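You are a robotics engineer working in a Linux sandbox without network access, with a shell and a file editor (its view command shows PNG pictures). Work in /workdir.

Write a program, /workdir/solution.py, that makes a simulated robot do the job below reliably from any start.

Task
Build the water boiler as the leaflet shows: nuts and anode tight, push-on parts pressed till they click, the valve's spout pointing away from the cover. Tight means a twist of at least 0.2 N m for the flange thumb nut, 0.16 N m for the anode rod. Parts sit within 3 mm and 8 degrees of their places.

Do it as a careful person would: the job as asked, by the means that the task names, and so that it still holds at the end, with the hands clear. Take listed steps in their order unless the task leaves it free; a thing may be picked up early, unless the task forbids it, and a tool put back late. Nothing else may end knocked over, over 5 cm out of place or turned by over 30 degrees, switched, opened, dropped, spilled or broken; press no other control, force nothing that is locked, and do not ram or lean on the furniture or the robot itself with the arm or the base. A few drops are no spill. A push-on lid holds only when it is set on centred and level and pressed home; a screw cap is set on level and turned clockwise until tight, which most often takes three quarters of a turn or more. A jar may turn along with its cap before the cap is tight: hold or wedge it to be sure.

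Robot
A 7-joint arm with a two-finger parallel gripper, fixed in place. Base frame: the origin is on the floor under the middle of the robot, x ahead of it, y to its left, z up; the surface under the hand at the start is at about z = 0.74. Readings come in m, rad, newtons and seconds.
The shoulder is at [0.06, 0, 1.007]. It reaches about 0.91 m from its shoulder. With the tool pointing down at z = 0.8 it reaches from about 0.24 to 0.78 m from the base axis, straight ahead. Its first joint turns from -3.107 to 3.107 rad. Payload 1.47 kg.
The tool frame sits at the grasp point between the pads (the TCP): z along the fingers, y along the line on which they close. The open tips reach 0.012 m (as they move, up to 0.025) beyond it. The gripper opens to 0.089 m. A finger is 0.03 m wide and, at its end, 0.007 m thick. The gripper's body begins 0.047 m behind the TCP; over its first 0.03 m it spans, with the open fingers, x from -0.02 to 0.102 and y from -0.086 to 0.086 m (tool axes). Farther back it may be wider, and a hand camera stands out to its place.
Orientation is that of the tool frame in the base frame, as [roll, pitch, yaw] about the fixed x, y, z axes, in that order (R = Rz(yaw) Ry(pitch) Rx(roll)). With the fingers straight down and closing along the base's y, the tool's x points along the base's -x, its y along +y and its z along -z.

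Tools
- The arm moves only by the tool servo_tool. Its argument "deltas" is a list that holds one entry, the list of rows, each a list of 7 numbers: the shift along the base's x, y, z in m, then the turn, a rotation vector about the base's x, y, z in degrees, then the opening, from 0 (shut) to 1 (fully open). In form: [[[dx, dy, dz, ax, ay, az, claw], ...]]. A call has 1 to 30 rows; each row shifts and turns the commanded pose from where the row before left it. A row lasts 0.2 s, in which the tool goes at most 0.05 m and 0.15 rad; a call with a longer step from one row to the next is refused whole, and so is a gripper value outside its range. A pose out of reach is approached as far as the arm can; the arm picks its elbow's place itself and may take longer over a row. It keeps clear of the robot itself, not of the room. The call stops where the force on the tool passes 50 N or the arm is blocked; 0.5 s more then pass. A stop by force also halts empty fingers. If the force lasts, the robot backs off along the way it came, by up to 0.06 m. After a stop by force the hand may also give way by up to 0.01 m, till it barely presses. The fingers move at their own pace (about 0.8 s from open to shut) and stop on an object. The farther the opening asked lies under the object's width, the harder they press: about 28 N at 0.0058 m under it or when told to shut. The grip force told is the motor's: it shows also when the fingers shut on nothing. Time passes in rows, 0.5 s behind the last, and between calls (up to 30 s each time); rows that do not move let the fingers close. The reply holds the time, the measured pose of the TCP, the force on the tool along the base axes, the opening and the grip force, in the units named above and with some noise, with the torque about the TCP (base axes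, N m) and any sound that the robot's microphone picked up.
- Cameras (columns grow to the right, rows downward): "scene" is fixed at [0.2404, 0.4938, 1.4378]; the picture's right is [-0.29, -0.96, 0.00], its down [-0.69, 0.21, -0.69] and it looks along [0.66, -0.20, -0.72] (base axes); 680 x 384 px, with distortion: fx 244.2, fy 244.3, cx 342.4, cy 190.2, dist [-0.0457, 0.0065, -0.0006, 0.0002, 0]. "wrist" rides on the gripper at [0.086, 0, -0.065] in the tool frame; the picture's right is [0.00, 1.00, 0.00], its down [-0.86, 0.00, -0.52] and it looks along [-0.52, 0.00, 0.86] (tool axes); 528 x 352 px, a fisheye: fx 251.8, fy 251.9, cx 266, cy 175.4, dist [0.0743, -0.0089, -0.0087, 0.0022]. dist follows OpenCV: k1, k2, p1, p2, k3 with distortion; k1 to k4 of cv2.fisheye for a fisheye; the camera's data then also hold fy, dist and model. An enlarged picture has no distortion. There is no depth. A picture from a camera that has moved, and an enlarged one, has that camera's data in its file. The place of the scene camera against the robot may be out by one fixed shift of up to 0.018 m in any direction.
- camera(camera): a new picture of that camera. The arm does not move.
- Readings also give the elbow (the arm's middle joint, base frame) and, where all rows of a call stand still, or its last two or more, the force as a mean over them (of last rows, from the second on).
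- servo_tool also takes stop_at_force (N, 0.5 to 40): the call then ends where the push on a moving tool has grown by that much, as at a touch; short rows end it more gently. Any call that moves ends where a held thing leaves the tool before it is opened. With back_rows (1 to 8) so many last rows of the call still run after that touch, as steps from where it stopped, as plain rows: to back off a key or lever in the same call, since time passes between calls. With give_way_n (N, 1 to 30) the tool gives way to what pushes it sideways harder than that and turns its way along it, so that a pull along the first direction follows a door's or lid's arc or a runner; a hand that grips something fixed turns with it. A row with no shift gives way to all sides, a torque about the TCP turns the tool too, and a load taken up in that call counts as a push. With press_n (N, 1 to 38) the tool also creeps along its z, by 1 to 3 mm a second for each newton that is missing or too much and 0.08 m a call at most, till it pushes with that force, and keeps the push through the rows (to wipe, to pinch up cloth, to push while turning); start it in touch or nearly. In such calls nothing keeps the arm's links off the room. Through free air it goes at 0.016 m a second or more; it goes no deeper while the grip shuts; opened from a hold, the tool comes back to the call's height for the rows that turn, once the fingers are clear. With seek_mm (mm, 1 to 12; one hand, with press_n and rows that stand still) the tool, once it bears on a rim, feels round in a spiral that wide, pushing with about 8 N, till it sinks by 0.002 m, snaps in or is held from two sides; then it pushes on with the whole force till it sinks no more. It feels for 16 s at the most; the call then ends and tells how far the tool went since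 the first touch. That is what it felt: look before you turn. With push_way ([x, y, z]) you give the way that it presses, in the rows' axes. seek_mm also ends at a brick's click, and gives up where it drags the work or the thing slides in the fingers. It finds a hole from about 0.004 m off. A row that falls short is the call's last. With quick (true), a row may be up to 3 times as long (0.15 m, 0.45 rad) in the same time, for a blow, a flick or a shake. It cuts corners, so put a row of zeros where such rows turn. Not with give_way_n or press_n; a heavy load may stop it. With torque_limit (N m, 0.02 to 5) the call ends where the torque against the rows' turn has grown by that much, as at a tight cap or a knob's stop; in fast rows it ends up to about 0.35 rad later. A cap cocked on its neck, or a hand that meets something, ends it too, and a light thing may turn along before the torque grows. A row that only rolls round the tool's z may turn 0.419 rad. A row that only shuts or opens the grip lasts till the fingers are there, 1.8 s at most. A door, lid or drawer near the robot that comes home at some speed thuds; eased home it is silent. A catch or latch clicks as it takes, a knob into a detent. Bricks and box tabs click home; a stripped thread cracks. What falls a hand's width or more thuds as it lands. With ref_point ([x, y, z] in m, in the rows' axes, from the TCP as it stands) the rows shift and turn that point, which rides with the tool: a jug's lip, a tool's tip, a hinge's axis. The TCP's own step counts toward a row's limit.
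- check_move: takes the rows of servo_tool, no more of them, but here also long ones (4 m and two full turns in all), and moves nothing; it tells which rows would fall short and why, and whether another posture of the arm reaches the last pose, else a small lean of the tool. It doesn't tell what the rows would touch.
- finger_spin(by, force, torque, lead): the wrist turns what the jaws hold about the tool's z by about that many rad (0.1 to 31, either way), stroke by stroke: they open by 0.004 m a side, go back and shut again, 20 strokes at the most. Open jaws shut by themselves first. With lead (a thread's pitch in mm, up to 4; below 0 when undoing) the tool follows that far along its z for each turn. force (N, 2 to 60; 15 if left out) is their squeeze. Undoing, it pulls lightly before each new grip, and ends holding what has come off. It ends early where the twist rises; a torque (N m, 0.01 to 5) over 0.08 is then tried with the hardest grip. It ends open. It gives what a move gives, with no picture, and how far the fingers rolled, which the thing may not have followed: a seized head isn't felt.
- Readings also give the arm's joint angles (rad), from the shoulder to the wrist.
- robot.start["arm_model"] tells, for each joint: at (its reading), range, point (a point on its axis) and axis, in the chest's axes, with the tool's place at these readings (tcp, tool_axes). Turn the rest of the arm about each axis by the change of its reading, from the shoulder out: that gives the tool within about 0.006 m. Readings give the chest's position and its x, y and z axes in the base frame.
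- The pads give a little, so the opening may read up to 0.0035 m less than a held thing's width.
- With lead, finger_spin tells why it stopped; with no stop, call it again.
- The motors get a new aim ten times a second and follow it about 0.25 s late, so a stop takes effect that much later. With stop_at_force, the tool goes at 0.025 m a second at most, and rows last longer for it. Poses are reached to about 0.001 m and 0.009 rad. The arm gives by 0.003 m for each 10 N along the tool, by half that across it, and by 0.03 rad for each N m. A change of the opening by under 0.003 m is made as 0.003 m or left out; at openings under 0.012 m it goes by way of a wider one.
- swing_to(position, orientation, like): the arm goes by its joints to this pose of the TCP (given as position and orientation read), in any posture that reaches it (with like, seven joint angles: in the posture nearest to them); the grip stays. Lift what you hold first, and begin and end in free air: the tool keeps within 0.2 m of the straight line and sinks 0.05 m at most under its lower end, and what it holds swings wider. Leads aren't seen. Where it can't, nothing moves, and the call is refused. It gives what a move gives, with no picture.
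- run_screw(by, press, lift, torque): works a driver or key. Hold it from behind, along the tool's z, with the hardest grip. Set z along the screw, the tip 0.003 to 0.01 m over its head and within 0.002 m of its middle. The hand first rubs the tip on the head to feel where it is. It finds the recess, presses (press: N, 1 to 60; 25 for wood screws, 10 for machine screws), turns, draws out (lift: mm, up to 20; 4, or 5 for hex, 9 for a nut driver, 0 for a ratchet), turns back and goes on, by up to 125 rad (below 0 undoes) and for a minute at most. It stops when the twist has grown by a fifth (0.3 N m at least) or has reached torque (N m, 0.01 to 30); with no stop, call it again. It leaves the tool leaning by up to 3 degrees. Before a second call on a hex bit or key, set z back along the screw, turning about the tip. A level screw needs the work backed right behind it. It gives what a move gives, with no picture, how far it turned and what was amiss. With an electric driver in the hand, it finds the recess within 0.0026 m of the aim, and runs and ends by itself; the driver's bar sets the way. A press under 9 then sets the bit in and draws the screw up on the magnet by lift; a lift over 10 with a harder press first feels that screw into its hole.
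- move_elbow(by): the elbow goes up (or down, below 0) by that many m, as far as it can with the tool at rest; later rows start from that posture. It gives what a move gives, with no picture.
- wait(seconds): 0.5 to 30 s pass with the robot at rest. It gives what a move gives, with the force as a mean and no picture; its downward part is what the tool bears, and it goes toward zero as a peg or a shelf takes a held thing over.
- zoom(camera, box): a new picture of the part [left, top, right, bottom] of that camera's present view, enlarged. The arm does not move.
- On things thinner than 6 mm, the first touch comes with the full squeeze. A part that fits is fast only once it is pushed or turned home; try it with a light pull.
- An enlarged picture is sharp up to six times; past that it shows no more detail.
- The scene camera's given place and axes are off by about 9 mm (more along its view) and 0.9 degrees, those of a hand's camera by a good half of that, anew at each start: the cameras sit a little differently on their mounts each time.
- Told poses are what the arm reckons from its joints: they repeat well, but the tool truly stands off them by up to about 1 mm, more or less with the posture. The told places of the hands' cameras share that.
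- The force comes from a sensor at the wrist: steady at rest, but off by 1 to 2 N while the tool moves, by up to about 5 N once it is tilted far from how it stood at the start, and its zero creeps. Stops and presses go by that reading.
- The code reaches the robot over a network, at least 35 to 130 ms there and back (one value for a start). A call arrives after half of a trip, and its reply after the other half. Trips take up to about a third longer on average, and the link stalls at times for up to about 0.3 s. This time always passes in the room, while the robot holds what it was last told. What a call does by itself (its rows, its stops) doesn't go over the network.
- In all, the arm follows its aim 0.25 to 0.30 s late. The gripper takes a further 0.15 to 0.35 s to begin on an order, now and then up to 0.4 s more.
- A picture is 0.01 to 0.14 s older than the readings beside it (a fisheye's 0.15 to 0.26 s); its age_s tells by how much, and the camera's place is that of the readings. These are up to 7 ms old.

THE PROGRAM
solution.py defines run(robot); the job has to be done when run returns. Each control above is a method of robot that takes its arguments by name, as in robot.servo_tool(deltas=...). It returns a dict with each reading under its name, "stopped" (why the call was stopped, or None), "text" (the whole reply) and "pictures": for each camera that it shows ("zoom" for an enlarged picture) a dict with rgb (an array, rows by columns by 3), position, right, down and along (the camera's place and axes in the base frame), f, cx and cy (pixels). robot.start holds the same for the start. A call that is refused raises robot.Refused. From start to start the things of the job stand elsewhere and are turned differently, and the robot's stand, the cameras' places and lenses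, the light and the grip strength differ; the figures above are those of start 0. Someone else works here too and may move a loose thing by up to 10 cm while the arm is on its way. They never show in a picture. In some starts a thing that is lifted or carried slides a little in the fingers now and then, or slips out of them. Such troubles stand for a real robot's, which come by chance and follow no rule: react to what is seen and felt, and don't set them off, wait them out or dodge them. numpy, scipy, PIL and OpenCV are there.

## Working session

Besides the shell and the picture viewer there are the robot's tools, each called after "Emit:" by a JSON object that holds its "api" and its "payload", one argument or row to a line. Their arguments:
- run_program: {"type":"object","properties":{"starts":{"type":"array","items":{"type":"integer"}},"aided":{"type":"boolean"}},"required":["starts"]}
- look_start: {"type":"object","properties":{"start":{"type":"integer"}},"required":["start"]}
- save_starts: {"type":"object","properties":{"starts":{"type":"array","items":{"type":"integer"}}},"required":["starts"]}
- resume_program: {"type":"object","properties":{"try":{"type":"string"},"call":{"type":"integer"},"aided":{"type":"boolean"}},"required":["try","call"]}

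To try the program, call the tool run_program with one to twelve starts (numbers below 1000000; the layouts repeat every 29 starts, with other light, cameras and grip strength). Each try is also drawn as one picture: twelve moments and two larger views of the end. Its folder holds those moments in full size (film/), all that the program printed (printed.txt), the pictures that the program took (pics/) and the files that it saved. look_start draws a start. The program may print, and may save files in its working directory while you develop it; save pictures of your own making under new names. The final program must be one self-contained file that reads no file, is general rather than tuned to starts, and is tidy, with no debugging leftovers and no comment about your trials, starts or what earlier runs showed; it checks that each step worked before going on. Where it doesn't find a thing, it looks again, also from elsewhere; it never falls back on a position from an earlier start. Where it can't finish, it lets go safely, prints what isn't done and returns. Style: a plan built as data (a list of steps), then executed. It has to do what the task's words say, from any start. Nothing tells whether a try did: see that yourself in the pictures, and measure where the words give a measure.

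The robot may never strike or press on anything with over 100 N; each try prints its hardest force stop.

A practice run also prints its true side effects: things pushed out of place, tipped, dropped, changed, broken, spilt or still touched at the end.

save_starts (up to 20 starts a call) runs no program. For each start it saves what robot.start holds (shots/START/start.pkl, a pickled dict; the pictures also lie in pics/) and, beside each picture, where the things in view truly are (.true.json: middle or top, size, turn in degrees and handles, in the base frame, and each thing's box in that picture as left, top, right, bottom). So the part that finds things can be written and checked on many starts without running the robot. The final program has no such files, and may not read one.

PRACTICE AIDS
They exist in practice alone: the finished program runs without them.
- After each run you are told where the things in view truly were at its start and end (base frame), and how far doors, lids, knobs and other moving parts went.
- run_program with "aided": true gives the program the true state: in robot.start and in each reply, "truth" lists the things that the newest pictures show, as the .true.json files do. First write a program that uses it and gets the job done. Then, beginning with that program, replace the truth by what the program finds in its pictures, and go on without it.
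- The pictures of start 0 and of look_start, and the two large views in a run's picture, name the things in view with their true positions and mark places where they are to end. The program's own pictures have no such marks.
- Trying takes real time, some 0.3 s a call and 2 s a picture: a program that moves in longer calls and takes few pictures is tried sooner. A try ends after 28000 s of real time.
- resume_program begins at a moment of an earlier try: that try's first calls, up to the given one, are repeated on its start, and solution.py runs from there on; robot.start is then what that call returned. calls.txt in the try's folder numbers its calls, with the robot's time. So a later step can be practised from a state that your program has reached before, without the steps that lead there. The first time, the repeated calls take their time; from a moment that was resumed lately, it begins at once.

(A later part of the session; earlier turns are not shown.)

Emit:
{"api": "resume_program", "payload": {
  "try": "042_start229",
  "call": 917
}}

```text
start 229: the program ran to its end; ended at 1978 s after 0 calls; force stops 0; side effects: none; picture: runs/043_start229/film.png
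truly, at the start (base frame, m): boiler tank middle [0.401, 0.295, 0.812], turned -48.0 degrees; flange gasket middle [0.363, 0.115, 0.746], turned -134.0 degrees; heating element middle [0.699, -0.062, 0.794], turned -43.0 degrees; insulating bush middle [0.114, 0.484, 0.746], turned 148.0 degrees; insulating bush middle [0.243, 0.422, 0.746], turned -136.0 degrees; insulating bush middle [0.095, 0.602, 0.746], turned -11.0 degrees; insulating bush middle [-0.036, 0.524, 0.746], turned 32.0 degrees; red pipe collar middle [0.284, 0.176, 0.745], turned 150.0 degrees; blue pipe collar middle [0.148, 0.738, 0.745], turned 15.0 degrees; flange thumb nut middle [0.601, 0.068, 0.747], turned -28.0 degrees; flange thumb nut middle [0.795, 0.145, 0.747], turned -70.0 degrees; flange thumb nut middle [0.575, 0.347, 0.747], turned 57.0 degrees; flange thumb nut middle [0.616, 0.233, 0.747], turned -146.0 degrees; rod thermostat middle [0.487, 0.426, 0.759], turned -75.0 degrees; terminal cover middle [0.317, 0.563, 0.779], turned -53.0 degrees; thermostat knob middle [0.223, 0.683, 0.749], turned -101.0 degrees
truly, at the end (base frame, m): boiler tank middle [0.401, 0.295, 0.812], turned -48.0 degrees; red pipe collar middle [0.284, 0.176, 0.745], turned 150.0 degrees; blue pipe collar middle [0.148, 0.738, 0.745], turned 15.0 degrees; terminal cover middle [0.354, 0.347, 0.879], turned -47.0 degrees; thermostat knob middle [0.223, 0.683, 0.749], turned -101.0 degrees; anode cap middle [0.45, 0.27, 0.853], turned 50.0 degrees; pilot lens middle [0.391, 0.216, 0.854], turned -17.0 degrees; safety valve middle [0.001, 0.614, 0.752], turned -48.0 degrees; pipe end cap middle [0.164, 0.375, 0.753], turned -102.0 degrees; rod holder middle [0.636, 0.117, 0.785], turned -48.0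 degrees; water boiler leaflet middle [0.655, 0.515, 0.873], turned -43.0 degrees; element holder middle [0.699, -0.062, 0.777], turned -43.0 degrees
4.61 times; it has an f, cx and cy of its own
```

```bash
cd /workdir; cat keep/042_start229/pics/000_scene.json | cut -c1-200; echo; cat > ex/probe.py <<'E'

import base64
def _probe_builder(robot):
    R=Spy(robot); R.verbose=True
    st=dict(robot.start); w=robot.wait(seconds=.5); st.update(w); st['pictures']=robot.camera(camera='wrist')['pictures']
    if 'arm_model' not in st: st.update(_MODEL)
    R.start=st; B=Builder(R); sc=B.scene
    sc.ground[:]=740; sc.inland=np.ones(GRID,'f4')
    note=Arm.note
    def _note(s,r): note(s,r); print('       q',s.joints.round(2),'elbow',r['elbow'])
    Arm.note=_note; print(B.arm.joints,B.arm.pose[:3,3])
    return B
E
python3 - <<'E'
import pickle
S=pickle.load(open('/workdir/runs/043_start229/start.pkl','rb')); print(S.keys())
M=pickle.load(open('/workdir/shots/26/start.pkl','rb'))
open('/workdir/ex/x6.py','w').write(f'''
_MODEL={ {k:M[k] for k in('arm_model','chest position')}!r}
def run(robot):
    B=_probe_builder(robot); sc=B.scene
    sc.tank.pose,sc.tank.trust=standing_at(.401,.295,yaw=-48*DEG),.9
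    sc.tank.shape=sc.tank.shape.joined(SHAPES['cover'],at(-70,0,100))
    try: B.view_from_above(np.array([.223,.683,.749]))
    except Trouble as t: print('TROUBLE',t)
''')
E
./mk.sh ex/probe.py ex/x6.py
```

```text
{"position": [0.2222, 0.6391, 1.4312], "right": [-0.9797, -0.2005, 0.0], "down": [-0.1871, 0.9144, -0.3589], "along": [0.072, -0.3517, -0.9334], "f": 263.7, "cx": 342.4, "cy": 190.2, "fy": 263.8, "dis

dict_keys(['stopped', 'text', 'time', 'position', 'orientation', 'force', 'wrist_torque', 'gripper_width', 'finger_force', 'joint angles', 'elbow', 'chest position', 'chest axes', '4.61 times; it has an f, cx and cy of its own', 'arm_model'])
```

Emit:
{"api": "resume_program", "payload": {
  "try": "042_start229",
  "call": 917
}}

```text
start 229: the program ran to its end; ended at 1987 s after 6 calls; force stops 0; side effects: none; picture: runs/044_start229/film.png
truly, at the start (base frame, m): boiler tank middle [0.401, 0.295, 0.812], turned -48.0 degrees; flange gasket middle [0.363, 0.115, 0.746], turned -134.0 degrees; heating element middle [0.699, -0.062, 0.794], turned -43.0 degrees; insulating bush middle [0.114, 0.484, 0.746], turned 148.0 degrees; insulating bush middle [0.243, 0.422, 0.746], turned -136.0 degrees; insulating bush middle [0.095, 0.602, 0.746], turned -11.0 degrees; insulating bush middle [-0.036, 0.524, 0.746], turned 32.0 degrees; red pipe collar middle [0.284, 0.176, 0.745], turned 150.0 degrees; blue pipe collar middle [0.148, 0.738, 0.745], turned 15.0 degrees; flange thumb nut middle [0.601, 0.068, 0.747], turned -28.0 degrees; flange thumb nut middle [0.795, 0.145, 0.747], turned -70.0 degrees; flange thumb nut middle [0.575, 0.347, 0.747], turned 57.0 degrees; flange thumb nut middle [0.616, 0.233, 0.747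], turned -146.0 degrees; rod thermostat middle [0.487, 0.426, 0.759], turned -75.0 degrees; terminal cover middle [0.317, 0.563, 0.779], turned -53.0 degrees; thermostat knob middle [0.223, 0.683, 0.749], turned -101.0 degrees
truly, at the end (base frame, m): boiler tank middle [0.401, 0.295, 0.812], turned -48.0 degrees; red pipe collar middle [0.284, 0.176, 0.745], turned 150.0 degrees; blue pipe collar middle [0.148, 0.738, 0.745], turned 15.0 degrees; terminal cover middle [0.354, 0.347, 0.879], turned -47.0 degrees; thermostat knob middle [0.223, 0.683, 0.749], turned -101.0 degrees; pilot lens middle [0.391, 0.216, 0.854], turned -17.0 degrees; safety valve middle [0.001, 0.614, 0.752], turned -48.0 degrees; pipe end cap middle [0.164, 0.375, 0.753], turned -102.0 degrees; insulating tape middle [0.309, 0.993, 0.749], turned -48.0 degrees; water boiler leaflet middle [0.655, 0.515, 0.873], turned -43.0 degrees
```

```bash
cd /workdir && cat runs/044_start229/log.txt | cut -c1-600; cat runs/044_start229/printed.txt
```

```text
[-0.389  0.759  1.475  1.854  2.351 -1.304 -1.354] [0.3918 0.2159 0.931 ]
  [1] servo_tool {} t 1984.4 p [0.2986, 0.6824, 1.029] f [-0.8, 0.4, -0.1] tq [-0.05, -0.08, -0.09] w 0.0887 0.0 | out of reach, approached as far as the arm can: row 18 (row 18: the arm is stretched; short by 0.008 m and 0.035 rad) 
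       q [ 0.88  1.23  1.74  0.49  1.78 -1.1  -2.76] elbow [0.194, 0.243, 1.1151]
  [2] servo_tool {} t 1985.4 p [0.2989, 0.6824, 1.029] f [-0.7, 0.4, -0.1] tq [-0.04, -0.09, -0.09] w 0.0887 0.2 | out of reach, approached as far as the arm can: row 1 (row 1: the arm is stretched; short by 0.009 m and 0.035 rad) 
       q [ 0.88  1.23  1.74  0.49  1.78 -1.1  -2.76] elbow [0.194, 0.243, 1.1151]
  [3] servo_tool {} t 1986.2 p [0.296, 0.6818, 1.0281] f [-0.7, 0.2, -0.4] tq [0.03, -0.09, -0.08] w 0.0887 0.0 | out of reach, approached as far as the arm can: row 1 (row 1: the arm is stretched; short by 0.007 m and 0.017 rad) 
       q [ 0.88  1.22  1.74  0.49  1.78 -1.11 -2.76] elbow [0.1931, 0.243, 1.1151]
  [4] servo_tool {} t 1987.2 p [0.2938, 0.6818, 1.0281] f [-0.6, -0.2, 0.1] tq [0.03, -0.07, -0.07] w 0.0887 0.0 | out of reach, approached as far as the arm can: row 1 (row 1: the arm is stretched; short by 0.006 m and 0.017 rad) 
       q [ 0.86  1.24  1.8   0.55  1.71 -1.12 -2.72] elbow [0.1989, 0.241, 1.114]
TROUBLE the arm did not get where it was going (None)
```

```bash
cd /workdir && ls && wc -l src/*.py
```

```text
__pycache__
_all.py
data
dev.py
dl.sh
ed.py
ex
keep
lg.sh
m.sh
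mk.sh
mkres.py
mont.py
mount0.pkl
ov.py
pics
runs
shots
solution.py
src
src_019
src_023
src_027
src_028
src_032
src_035
src_041
src_042
st.py
start0
stats.py
tr.sh
trc.py
v
   107 src/00_head.py
   205 src/10_solids.py
    98 src/20_parts.py
    23 src/25_colours.py
   230 src/30_fit.py
   218 src/40_arm.py
   178 src/60_find.py
   163 src/62_study.py
   188 src/65_scene.py
   198 src/70_plan.py
   221 src/75_pilot.py
   500 src/80_build.py
  2329 total
```

```bash
cd /workdir && cat src/00_head.py src/40_arm.py
```

```text
"""Builds the water boiler of the leaflet with a 7-joint arm, a gripper and its wrist camera.

Things are found by their colours, measured by fitting their shapes to the edges in the
pictures, and measured again in the fingers before they are put in their places.
Poses are 4 x 4 matrices in metres; the sizes of shapes are written in millimetres.
"""
import copy
import functools
import itertools
from dataclasses import dataclass, field

import cv2
import numpy as np
from scipy import ndimage
from scipy.optimize import least_squares
from scipy.spatial.transform import Rotation

MM = 0.001
DEG = np.pi / 180
UP = np.array([0.0, 0.0, 1.0])
TABLE_Z = 0.74


class Trouble(Exception):
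    """A step did not go as planned."""


# ---------------------------------------------------------------- poses

def unit(v):
    v = np.asarray(v, float)
    return v / (np.linalg.norm(v, axis=-1, keepdims=True) + 1e-12)


def norm(v):
    return np.linalg.norm(v, axis=-1)


def wrap(angle):
    return (angle + np.pi) % (2 * np.pi) - np.pi


def heading(v):
    return np.arctan2(v[1], v[0])


def level(angle):
    """The level unit vector with this heading."""
    return np.array([np.cos(angle), np.sin(angle), 0.0])


def pose_of(position=(0, 0, 0), rotation=None):
    pose = np.eye(4)
    pose[:3, 3] = position
    if rotation is not None:
        pose[:3, :3] = rotation
    return pose


def shift(x=0.0, y=0.0, z=0.0):
    return pose_of((x, y, z))


def turn(x=0.0, y=0.0, z=0.0):
    return pose_of(rotation=cv2.Rodrigues(np.array([x, y, z], float))[0])


def turn_about(point, rotation_vector):
    return shift(*point) @ turn(*rotation_vector) @ shift(*-np.asarray(point))


def inverse(pose):
    return pose_of(-pose[:3, :3].T @ pose[:3, 3], pose[:3, :3].T)


def apply(pose, points):
    return np.asarray(points) @ pose[:3, :3].T + pose[:3, 3]


def turn_between(start, end):
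    """The rotation vector, in the base frame, that turns one pose into the other."""
    return Rotation.from_matrix(end[:3, :3] @ start[:3, :3].T).as_rotvec()


def angle_between(a, b):
    return np.arccos(np.clip(unit(a) @ unit(b), -1, 1))


def swing_onto(a, b):
    """The smallest rotation vector that takes direction a to direction b."""
    return unit(np.cross(a, b)) * angle_between(a, b)


def tilt(pose):
    """The angle of the pose's axis from upright."""
    return angle_between(pose[:3, 2], UP)


def summit(points):
    """The middle of the highest points."""
    return points[points[:, 2] > points[:, 2].max() - MM].mean(0)


def standing_at(x, y, z=TABLE_Z, yaw=0.0):
    return shift(x, y, z) @ turn(z=yaw)


# ---------------------------------------------------------------- the arm

FULL_OPENING = 0.0887
MAST = np.array([-0.11, 0.17])
WRIST = np.array([0, 0, -0.247])
FOREARM = np.array([(0, 45), (0, -47), (40, -47), (80, -42), (60, 0), (130, -20), (120, 0), (180, 0), (240, 0)]) * MM
STILL = np.zeros(6)
GIVE = np.array([0.2, 0.2, 0.45]) * MM   # how far the arm yields to a newton


def hand_down(yaw, lean=0.0):
    """The tool pointing down with its camera toward yaw; lean swings the fingers to the camera's side."""
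    return turn(z=yaw) @ turn(x=np.pi) @ turn(y=lean)


class Kinematics:
    """The arm's joints, kept with the elbow up and with little twist in the upper arm and forearm."""

    TWIST = np.array([0, 0, 1, 0, 0.25, 0, 0])

    def __init__(self, start):
        model, chest = start["arm_model"], np.array(start["chest position"])
        self.reading, self.limits = np.array(model["at"]), np.array(model["range"])
        self.points, self.axes = np.array(model["point"]) + chest, unit(model["axis"])
        self.tool = pose_of(np.array(model["tcp"]) + chest, Rotation.from_matrix(np.array(model["tool_axes"]).T).as_matrix())
        self.shoulder = self.points[0]
        self.limits[3, 1] += 0.08   # the elbow needs less to spare where it folds
        self.limits[0, 1] = 1.9     # beyond this the shoulder meets the mast

    def forward(self, joints):
        """The tool's pose, and a point and the axis of each joint."""
        turns = Rotation.from_rotvec(self.axes * (joints - self.reading)[:, None]).as_matrix()
        rotation, offset, points, axes = np.eye(3), np.zeros(3), np.empty((7, 3)), np.empty((7, 3))
        for k in range(7):
            points[k], axes[k] = rotation @ self.points[k] + offset, rotation @ self.axes[k]
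            rotation = rotation @ turns[k]
            offset = points[k] - rotation @ self.points[k]
        return pose_of(offset, rotation) @ self.tool, points, axes

    def lag(self, joints, pose):
        """How far the tool is from a pose, and how it moves with each joint."""
        reached, points, axes = self.forward(joints)
        return (np.r_[pose[:3, 3] - reached[:3, 3], 0.3 * turn_between(reached, pose)],
                np.vstack([np.cross(axes, reached[:3, 3] - points).T, 0.3 * axes.T]))

    def follow(self, joints, pose):
        """The posture in which rows bring the arm to a pose nearby: the joints move as little as they can."""
        for _ in range(2):
            miss, rates = self.lag(joints, pose)
            step = np.linalg.lstsq(rates, miss, rcond=0.02)[0]
            joints = joints + step / max(1, 2 * np.abs(step).max())
        return joints

    def solve(self, pose, spare=0.12):
        """Joint angles that reach the pose with so many radians to spare, or None."""
        behind = apply(pose, WRIST) - self.shoulder
        if not 0.1 + spare / 3 < norm(behind) < 0.74:
            return None
        joints = np.array([heading(behind), 0.1, 0, 1.5, 0, 1.3, 0])
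        joints[6] = heading(self.forward(joints)[0][:3, :3].T @ pose[:3, 0])
        for _ in range(25):
            miss, rates = self.lag(joints, pose)
            if norm(miss) < 2e-4:
                break
            left, gains, right = np.linalg.svd(rates)
            step, idle = right[:6].T @ (left.T @ miss * gains / (gains ** 2 + 1e-4)), right[6]
            step -= 0.6 * idle * (idle @ (self.TWIST * (joints + step))) / (idle @ (self.TWIST * idle) + 0.02)
            joints += step * min(1, 0.5 / np.abs(step).max())
        else:
            return None
        joints[6] = wrap(joints[6])
        room = np.r_[joints - self.limits[:, 0], self.limits[:, 1] - joints, joints[3] - 0.47, joints[5] + 1.32,
                     3 * (norm(self.forward(joints)[1][3, :2] - MAST) - 0.07)]
        return joints if room.min() > spare else None

    def overreach(self, pose):
        """The level shift that brings a pose well within the length of the arm."""
        behind = apply(pose, WRIST) - self.shoulder
        length = np.hypot(behind @ pose[:3, 2], norm(np.cross(behind, pose[:3, 2])) - 0.076)
        return -1.2 * max(length - 0.641, 0) * level(heading(behind))

    def forearm(self, joints):
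        """Points on the wrist's housing and the forearm, but for those by the shoulder, which the robot minds itself."""
        _, points, axes = self.forward(joints)
        back = axes[4] * np.sign(axes[4] @ (points[3] - points[4]))
        skin = np.vstack([ball(points[4] + along * back + aside * axes[5], 0.05) for along, aside in FOREARM])
        return skin[norm(skin[:, :2] - self.shoulder[:2]) > 0.11]


class Arm:
    """The robot's controls, with a record of where the tool is and where it is aimed."""

    def __init__(self, robot):
        self.robot, self.kinematics = robot, Kinematics(robot.start)
        self.lens = robot.start["pictures"]["wrist"]
        self.clicks, self.tint, self.free_force = 0, np.zeros(3), np.zeros(3)
        self.note(robot.start)
        self.aim, self.doubt = self.pose, 1.0
        self.opening = min(self.width, FULL_OPENING)
        self.told_mount = self.mount = inverse(self.pose) @ camera_pose(self.lens)

    def note(self, reply):
        self.reply, self.stopped = reply, reply["stopped"]
        self.pose = pose_of(reply["position"], Rotation.from_euler("xyz", reply["orientation"]).as_matrix())
        self.joints, self.width = np.array(reply["joint angles"]), reply["gripper_width"]
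        self.force, self.torque = np.array(reply["force"]), np.array(reply["wrist_torque"])
        self.listen(reply)
        if "leant on" in reply["text"]:
            print("The arm has touched something.")

    def listen(self, reply):
        """Counts the parts that have snapped in, less those that have popped out again."""
        heard = "".join(line for line in reply["text"].splitlines() if line.startswith("heard"))
        self.clicks += heard.count("snap") + heard.count("click") - heard.count("pop")

    def call(self, control, **arguments):
        try:
            self.note(getattr(self.robot, control)(**arguments))
        except self.robot.Refused as refusal:
            raise Trouble(f"{control} was refused ({refusal})") from refusal

    def lose_aim(self):
        """After a touch the robot has set its own aim; take the reading till free moves tell better."""
        self.aim, self.doubt = self.pose, 4.0

    def rows(self, rows, **options):
        claw = float(np.clip(self.opening / FULL_OPENING, 0, 1))
        self.call("servo_tool", deltas=[[[*map(float, row), claw] for row in rows]], **options)

    def move(self, *poses, step=0.025, rest=1, free=True, **options):
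        """Moves the tool straight through the poses; returns False if it did not get there."""
        rows, goal = [], poses[-1]
        for last, pose in zip([self.aim, *poses], poses):
            way, rotation = pose[:3, 3] - last[:3, 3], turn_between(last, pose)
            count = int(max(1, np.ceil(norm(way) / step), np.ceil(norm(rotation) / 0.14)))
            rows += [np.r_[way, rotation / DEG] / count] * count
        rows += [STILL] * rest
        for first in range(0, len(rows), 30):
            gripped = self.reply["finger_force"] > 1.5
            self.rows(rows[first:first + 30], **options)
            if self.stopped or "out of reach" in self.reply["text"] or gripped and self.reply["finger_force"] < 0.8:
                break
        if self.stopped or norm(self.pose[:3, 3] - goal[:3, 3]) > 4 * MM or norm(turn_between(self.pose, goal)) > 3 * DEG:
            self.lose_aim()
            return False
        self.aim = goal
        if free and self.doubt:
            share = self.doubt / (self.doubt + 1)
            self.aim = pose_of(goal[:3, 3] + share * (self.pose[:3, 3] - goal[:3, 3]),
                               (turn(*share * turn_between(goal, self.pose)) @ goal)[:3, :3])
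            self.doubt = share
        return True

    def nudge(self, way):
        """Shifts the aim of a tool that bears on something."""
        self.rows([np.r_[way, 0, 0, 0], STILL, STILL])

    def weigh(self):
        """Comes to rest in free air and takes the force there as the zero for what follows."""
        self.rows([STILL, STILL])
        self.free_force = self.force

    @property
    def push(self):
        return self.force - self.free_force

    def relax(self):
        """Gives way till the tool hardly pushes on anything."""
        for _ in range(5):
            if norm(self.push * [1, 1, 0.5]) > 3:
                self.nudge(self.push * GIVE)
        self.lose_aim()

    def swing(self, goal, joints):
        """Goes by the joints to the goal; returns False if that was refused or stopped."""
        angles = Rotation.from_matrix(goal[:3, :3]).as_euler("xyz")
        try:
            self.call("swing_to", position=goal[:3, 3].tolist(), orientation=angles.tolist(), like=joints.tolist())
        except Trouble:
            return False
        self.aim, self.doubt = goal, 0.0
        if self.stopped or norm(self.pose[:3, 3] - goal[:3, 3]) > 3 * MM:
            self.lose_aim()
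        return not self.stopped

    def raise_elbow(self, is_cramped=False):
        """The elbow sinks aside as the hand turns; that matters near the robot's body, and where the forearm has little room."""
        for _ in range(3):
            if abs(self.joints[2]) > (0.15 if is_cramped else 0.3 if self.joints[1] < -0.2 else np.inf):
                self.call("move_elbow", by=0.2)

    def fingers(self, opening):
        self.opening = float(np.clip(opening, 0, FULL_OPENING))
        self.rows([STILL])

    def look(self, points):
        """An enlarged picture of the wrist camera that holds these points."""
        local = apply(inverse(self.pose @ self.mount), points)
        local[:, 2] = np.maximum(local[:, 2], 0.01)
        lens = self.lens
        matrix = np.array([[lens["f"], 0, lens["cx"]], [0, lens["fy"], lens["cy"]], [0, 0, 1]])
        pixels = cv2.fisheye.projectPoints(local[None], np.zeros(3), np.zeros(3), matrix, np.array(lens["dist"], float))[0][0]
        size = np.array(lens["rgb"].shape[1::-1])
        half = np.minimum(np.maximum(np.ptp(pixels, axis=0) / 2, 45), size / 2)
        centre = np.clip((pixels.min(0) + pixels.max(0)) / 2, half, size - half)
        return self.enlarge([*(centre - half), *(centre + half)])

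    def enlarge(self, box):
        reply = self.robot.zoom(camera="wrist", box=[float(side) for side in box])
        self.listen(reply)
        return Picture(reply["pictures"]["zoom"], self.told_mount, self.mount, self.width, self.tint)


def ball(centre, radius, ways=unit([w for w in itertools.product((-1, 0, 1), repeat=3) if any(w)])):
    """Points that stand for a ball."""
    return centre + radius * ways
```

```bash
cd /workdir && cat src/75_pilot.py
```

```text
# ---------------------------------------------------------------- moving about and looking

TILE_BOX, TILE_LEAN = [146, 0, 386, 240], 18.5 * DEG
SURVEY = [(0.38, (-50, -14, 22, 58, 94)), (0.6, (100, 75, 50, 25, 0, -25, -50)), (0.76, (-40, -14, 12, 38, 64, 90))]
CALIBRATION_VIEWS = [(-140, 0, 0.24), (-50, 0, 0.22), (0, 25, 0.27), (50, 0, 0.22), (140, 0, 0.24)]
STUDY_VIEWS = [(-135, 42), (-45, 42), (0, 0), (45, 42), (135, 42)]


class Pilot:
    """Takes the hand and what it holds from place to place, clear of the scene, and looks round."""

    def __init__(self, robot):
        self.arm = Arm(robot)
        self.scene = Scene(self.arm.kinematics.shoulder)
        self.held = self.grip = self.span = None   # the part in the fingers, its pose in the tool frame, its width

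    def on_table(self, radius, angle):
        return np.r_[self.scene.shoulder[:2], TABLE_Z] + radius * level(angle)

    def polar(self, point):
        way = point[:2] - self.scene.shoulder[:2]
        return norm(way), heading(way)

    def route(self, goal, joints, bulge, relief):
        """Poses on the way to the goal and their cost. A held part is kept low, and well over the table."""
        arm, hand = self.arm, hand_at(max(self.arm.width, self.arm.opening))
        cargo = apply(self.grip, self.held.shape.skin) if self.held else hand.tips
        body, stride = np.vstack([hand.fingers[::5], hand.rest, cargo]), 0.02 if self.held else 0.035
        # a part that is stood up on the way may sag in the fingers
        clearance = 0.014 + 0.4 * self.held.shape.reach * is_toppled(self.held.kind, self.held.pose) if self.held else 0.025
        rough = np.array([apply(arm.kinematics.forward(q)[0], body[::40]) for q in np.linspace(arm.joints, joints, 9)])
        shares = np.linspace(0, 1, 2 + int(norm(np.diff(rough, axis=0)).sum(0).max() / stride))
        poses = np.array([arm.aim] + [arm.kinematics.forward(arm.joints + share * (joints - arm.joints))[0] for share in shares[1:]])
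        postures = itertools.accumulate(poses[1:], arm.kinematics.follow, initial=arm.joints)
        clouds = [np.vstack([apply(pose, body), arm.kinematics.forearm(q)]) - pose[:3, 3] for pose, q in zip(poses, postures)]
        asides = [bulge * np.sin(np.pi * share) * level(self.polar(pose[:3, 3])[1]) for pose, share in zip(poses, shares)]
        lowest = np.where(bool(self.held) & (shares % 1 > 0), 0, poses[:, 2, 3])
        slopes = np.maximum(np.abs(np.subtract.outer(*[np.arange(len(shares))] * 2)) - 1, 0) * 1.2 * stride
        for _ in range(3):
            poses[:, :3, 3] += asides
            heights = [max(pose[2, 3] + clearance - relief.room(cloud + pose[:3, 3], 20).min(),
                           TABLE_Z + 0.045 - cloud[:, 2].min()) for pose, cloud in zip(poses, clouds)]
            poses[:, 2, 3] = (np.maximum(heights, lowest) - slopes).max(1)
            asides = np.array([arm.kinematics.overreach(pose) for pose in poses])
            if norm(asides).max() < 0.008:
                break
        else:
            return poses, np.inf
        poses[:, :3, 3] += asides
        places = poses[:, :2, 3]
        risk = (np.maximum(0.15 - self.scene.inland[tuple(cell_of(places).T)], 0)
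                + np.maximum(norm(places - self.scene.shoulder[:2]) - 0.6, 0)).mean() if self.held else 0
        return poses, poses[:, 2, 3].mean() + 0.4 * abs(bulge) + risk

    def travel(self, goal):
        """Goes straight up as far as needed, over what is in the way, and straight down to the goal."""
        arm, joints, relief = self.arm, self.arm.kinematics.solve(goal, 0), self.scene.relief(self.held)
        if joints is None:
            raise Trouble("a pose is out of reach")
        poses, cost = min((self.route(goal, joints, bulge, relief) for bulge in (0, -0.1, 0.1, -0.2)), key=lambda route: route[1])
        if cost > 1.45:
            raise Trouble("no free way was found")
        for leg in ([poses[0]], poses[1:], [goal]):
            if len(leg) > 1 or norm(leg[0] - arm.aim).max() > MM:
                self.glide(*leg, step=0.03 if self.held else 0.045, rest=0)
            if len(leg) > 1:
                room = relief.room(arm.kinematics.forearm(arm.joints), 20).min(initial=1)
                arm.raise_elbow(room < arm.pose[2, 3] - goal[2, 3] + APPROACH + 0.03)

    def glide(self, *poses, **options):
        """A move through free air, which has to end at its goal with the held part still there."""
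        arm = self.arm
        for _ in range(4):
            done = arm.move(*poses, **options)
            self.check_hold()
            if done:
                return
            if arm.stopped and "left the tool" not in arm.stopped:
                break
            arm.raise_elbow()
            poses = poses[np.argmin([norm(pose - arm.pose).sum() for pose in poses]):]
        raise Trouble(f"the arm did not get where it was going ({arm.stopped})")

    def rise(self, height):
        self.glide(shift(z=height) @ self.arm.aim, step=0.015)

    def check_hold(self):
        arm, thing = self.arm, self.held
        if thing and arm.reply["finger_force"] < (0.8 if thing.kind == "gasket" else 6):
            thing.pose = standing_at(*apply(arm.pose @ self.grip, thing.shape.middle)[:2]) @ resting(thing.shape, RESTS[thing.kind][0])
            thing.trust, self.held = 0.0, None
            raise Trouble(f"the {thing.kind} is not in the fingers")

    def view_from_above(self, point, height=0.36, farthest=0.76, aside=(0, 0, 0)):
        """A picture of the table round a point, or None if the camera cannot get there."""
        arm, relief, (radius, angle) = self.arm, self.scene.relief(), self.polar(point)
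        arm.opening = FULL_OPENING
        for outward, yaw in itertools.product((0, 0.07, -0.07, -0.15), (0, 60, -60, 120, -120)):
            eye = self.on_table(np.clip(radius, 0.3, farthest) + outward, angle) + height * UP + aside
            attitude = turn(*swing_onto(-UP, self.on_table(radius, angle) - eye)) @ hand_down(angle + yaw * DEG, TILE_LEAN)
            tool = shift(*eye) @ attitude @ shift(*-arm.mount[:3, 3])
            joints = arm.kinematics.solve(tool)
            if joints is not None and joints[1] > -0.8 and relief.room(apply(tool, hand_at(FULL_OPENING).rest), 20).min() > 0.02:
                self.travel(tool)
                if np.abs(joints - arm.joints).max() > 0.2:
                    arm.swing(tool, joints)
                arm.rows([STILL])
                return arm.enlarge(TILE_BOX)
        return None

    def sweep(self, turned=0.0, **options):
        """Pictures of all of the table that is in reach."""
        points = [self.on_table(radius, angle * DEG + turned) for radius, angles in SURVEY for angle in angles]
        points = [p for p in points if self.scene.area[tuple(cell_of(ball(p, 0.1)).T)].any()]
        return [picture for picture in (self.view_from_above(p, 0.42, **options) for p in points) if picture]

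    def calibrate(self, pictures):
        """Finds the tank roughly, looks at it from all sides and learns from that where the camera sits."""
        arm, scene, view = self.arm, self.scene, TopView(pictures)
        scene.set_table(table_outline(view))
        for thing in (scene.tank, *scene.of_kind("leaflet")):
            guesses = view.guesses(thing, UPRIGHT, scene.area, 3)
            fits = [fit_shape([max(pictures, key=lambda p: p.sees(apply(pose, thing.shape.skin[::9])).sum())],
                              thing.shape, pose, (14, 14, 8, 0, 0, 4)) + (score,) for score, pose in guesses]
            if fits:
                thing.pose = max(fits, key=lambda fit: fit[1] * fit[2])[0]
                thing.pose[2, 3] = TABLE_Z
                view.explain(thing.shape, thing.pose)
        if scene.tank.pose is None:
            raise Trouble("the tank was not seen")
        centre, relief, views = apply(scene.tank.pose, 0.11 * UP), scene.relief(), []
        for yaw, lean, far in CALIBRATION_VIEWS:
            tool = shift(*centre) @ hand_down(self.polar(centre)[1] + yaw * DEG, lean * DEG) @ shift(*-apply(arm.mount, [0, -0.2 * far, far]))
            if arm.kinematics.solve(tool) is not None and relief.room(apply(tool, hand_at(FULL_OPENING).rest), 30).min() > 0.02:
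                self.travel(tool)
                arm.rows([STILL])
                views.append(arm.enlarge([116, 0, 416, 300]))
        mount, pose, trust = fit_mount(views, scene.tank.shape, scene.tank.pose, arm.told_mount) if len(views) > 2 else (None, None, 0)
        if trust < 0.55:
            raise Trouble("the tank could not be measured")
        arm.mount, scene.tank.pose, scene.tank.trust = mount, pose, trust

    def survey(self, turned=0.0):
        """Finds the table and all that stands on it."""
        pictures = self.sweep(turned, farthest=0.6)
        self.arm.tint = self.arm.tint + table_tint(pictures)
        for picture in pictures:
            picture.tint = np.float32(self.arm.tint)
        self.calibrate(pictures)
        for picture in pictures:
            picture.remount(self.arm.mount)
        self.scene.set_table(table_outline(TopView(pictures)))
        self.scene.search(pictures)
        self.scene.search(pictures, {"rack"}, FAINT)
        (element,), (stand,) = self.scene.of_kind("element"), self.scene.of_kind("stand")
        if element.trust and not stand.trust:
            stand.pose, stand.trust = standing_at(*element.pose[:2, 3], yaw=heading(element.pose[:3, 0])), FAIR

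    def view_closely(self, thing, yaw, slope, lean=0):
        """A picture of a thing from about this side and this far from straight above, or None.

        lean tips the whole view toward the robot, which brings it into reach. All angles are in degrees.
        """
        arm, relief, sights, outward = self.arm, self.scene.relief(), self.scene.relief(thing), self.polar(thing.middle)[1]
        arm.opening, tipped = FULL_OPENING, turn_about(thing.middle, lean * DEG * level(outward - np.pi / 2))
        for share, turned, far in itertools.product((1, 0.55), (0, 25, -25) if slope else (0, 60, -60, 120, -120), (1, 1.3, 1.7)):
            side = outward + (yaw + turned) * DEG
            eye = thing.middle + far * (0.15 + 2 * thing.shape.reach) * unit(UP + np.tan(share * slope * DEG) * level(side))
            tool = tipped @ shift(*eye) @ hand_down(side, 0 if slope else TILE_LEAN) @ shift(*-arm.mount[:3, 3])
            joints, hand = arm.kinematics.solve(tool), hand_at(FULL_OPENING)
            if (joints is not None and relief.room(apply(tool, np.vstack([hand.tips, hand.rest])), 20).min() > 0.025
                    and not sights.hides(thing.middle + 0.5 * thing.shape.reach * UP, apply(tipped, eye))):
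                self.travel(tool)
                arm.rows([STILL])
                return arm.look(ball(thing.middle, thing.shape.reach + 0.05))
        return None

    def study(self, thing, *seeds):
        """Looks from all sides at where a thing seems to be and works out how it lies; returns whether it is there."""
        scene, pictures = self.scene, []
        for lean in (0, 25):
            if len(pictures) < 2:
                pictures += filter(None, [self.view_closely(thing, *view, lean) for view in STUDY_VIEWS])
        thing.trust = 0.0
        if pictures:
            others, relief = scene.solids(thing), Relief(scene.ground, scene.solids(thing))
            pose, trust = find_pose(scene.surprises(pictures, thing), thing.shape, [thing.pose, *seeds], others, relief)
            if thing.kind in RINGS and pose[:3, 2] @ (UP - level(self.polar(thing.middle)[1]) / 2) < 0:
                pose = end_over_end(thing.shape, pose)
            if trust > FAIR:
                thing.pose, thing.trust, thing.disturbed = pose, trust, False
        return thing.trust > 0

    def glimpses(self, thing):
        """Lists of pictures that may show a thing: of where it was last seen, of round about, and of all the table."""
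        if thing.pose is not None:
            last = thing.middle
            ways = [level(self.polar(last)[1] + angle * DEG) for angle in (45, 135, 225, 315)]
            views = [(last, 0)] + [(last + 0.06 * way, 0.08 * way) for way in ways] + [(last + 0.22 * way, 0) for way in ways]
            yield from ([picture] for picture in (self.view_from_above(point, aside=aside) for point, aside in views) if picture)
        yield self.sweep(12 * DEG)

    def locate(self, thing, patience=None):
        """Finds out, in so many glimpses at most, where a thing is now and how it lies; returns whether it was found."""
        scene, last = self.scene, thing.pose
        scene.mirages = []
        for pictures in itertools.islice(self.glimpses(thing), patience):
            scene.refresh(pictures)
            for _ in range(2 + len(pictures) // 4):
                if not thing.trust and thing.kind in PARTS:
                    scene.suspect(pictures, thing)
                if not thing.trust:
                    break
                if not thing.is_doubtful or self.study(thing):
                    return True
                scene.mirages.append(thing.middle)
                scene.search(pictures)
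        thing.pose, thing.trust = last, 0.0
        return False
```

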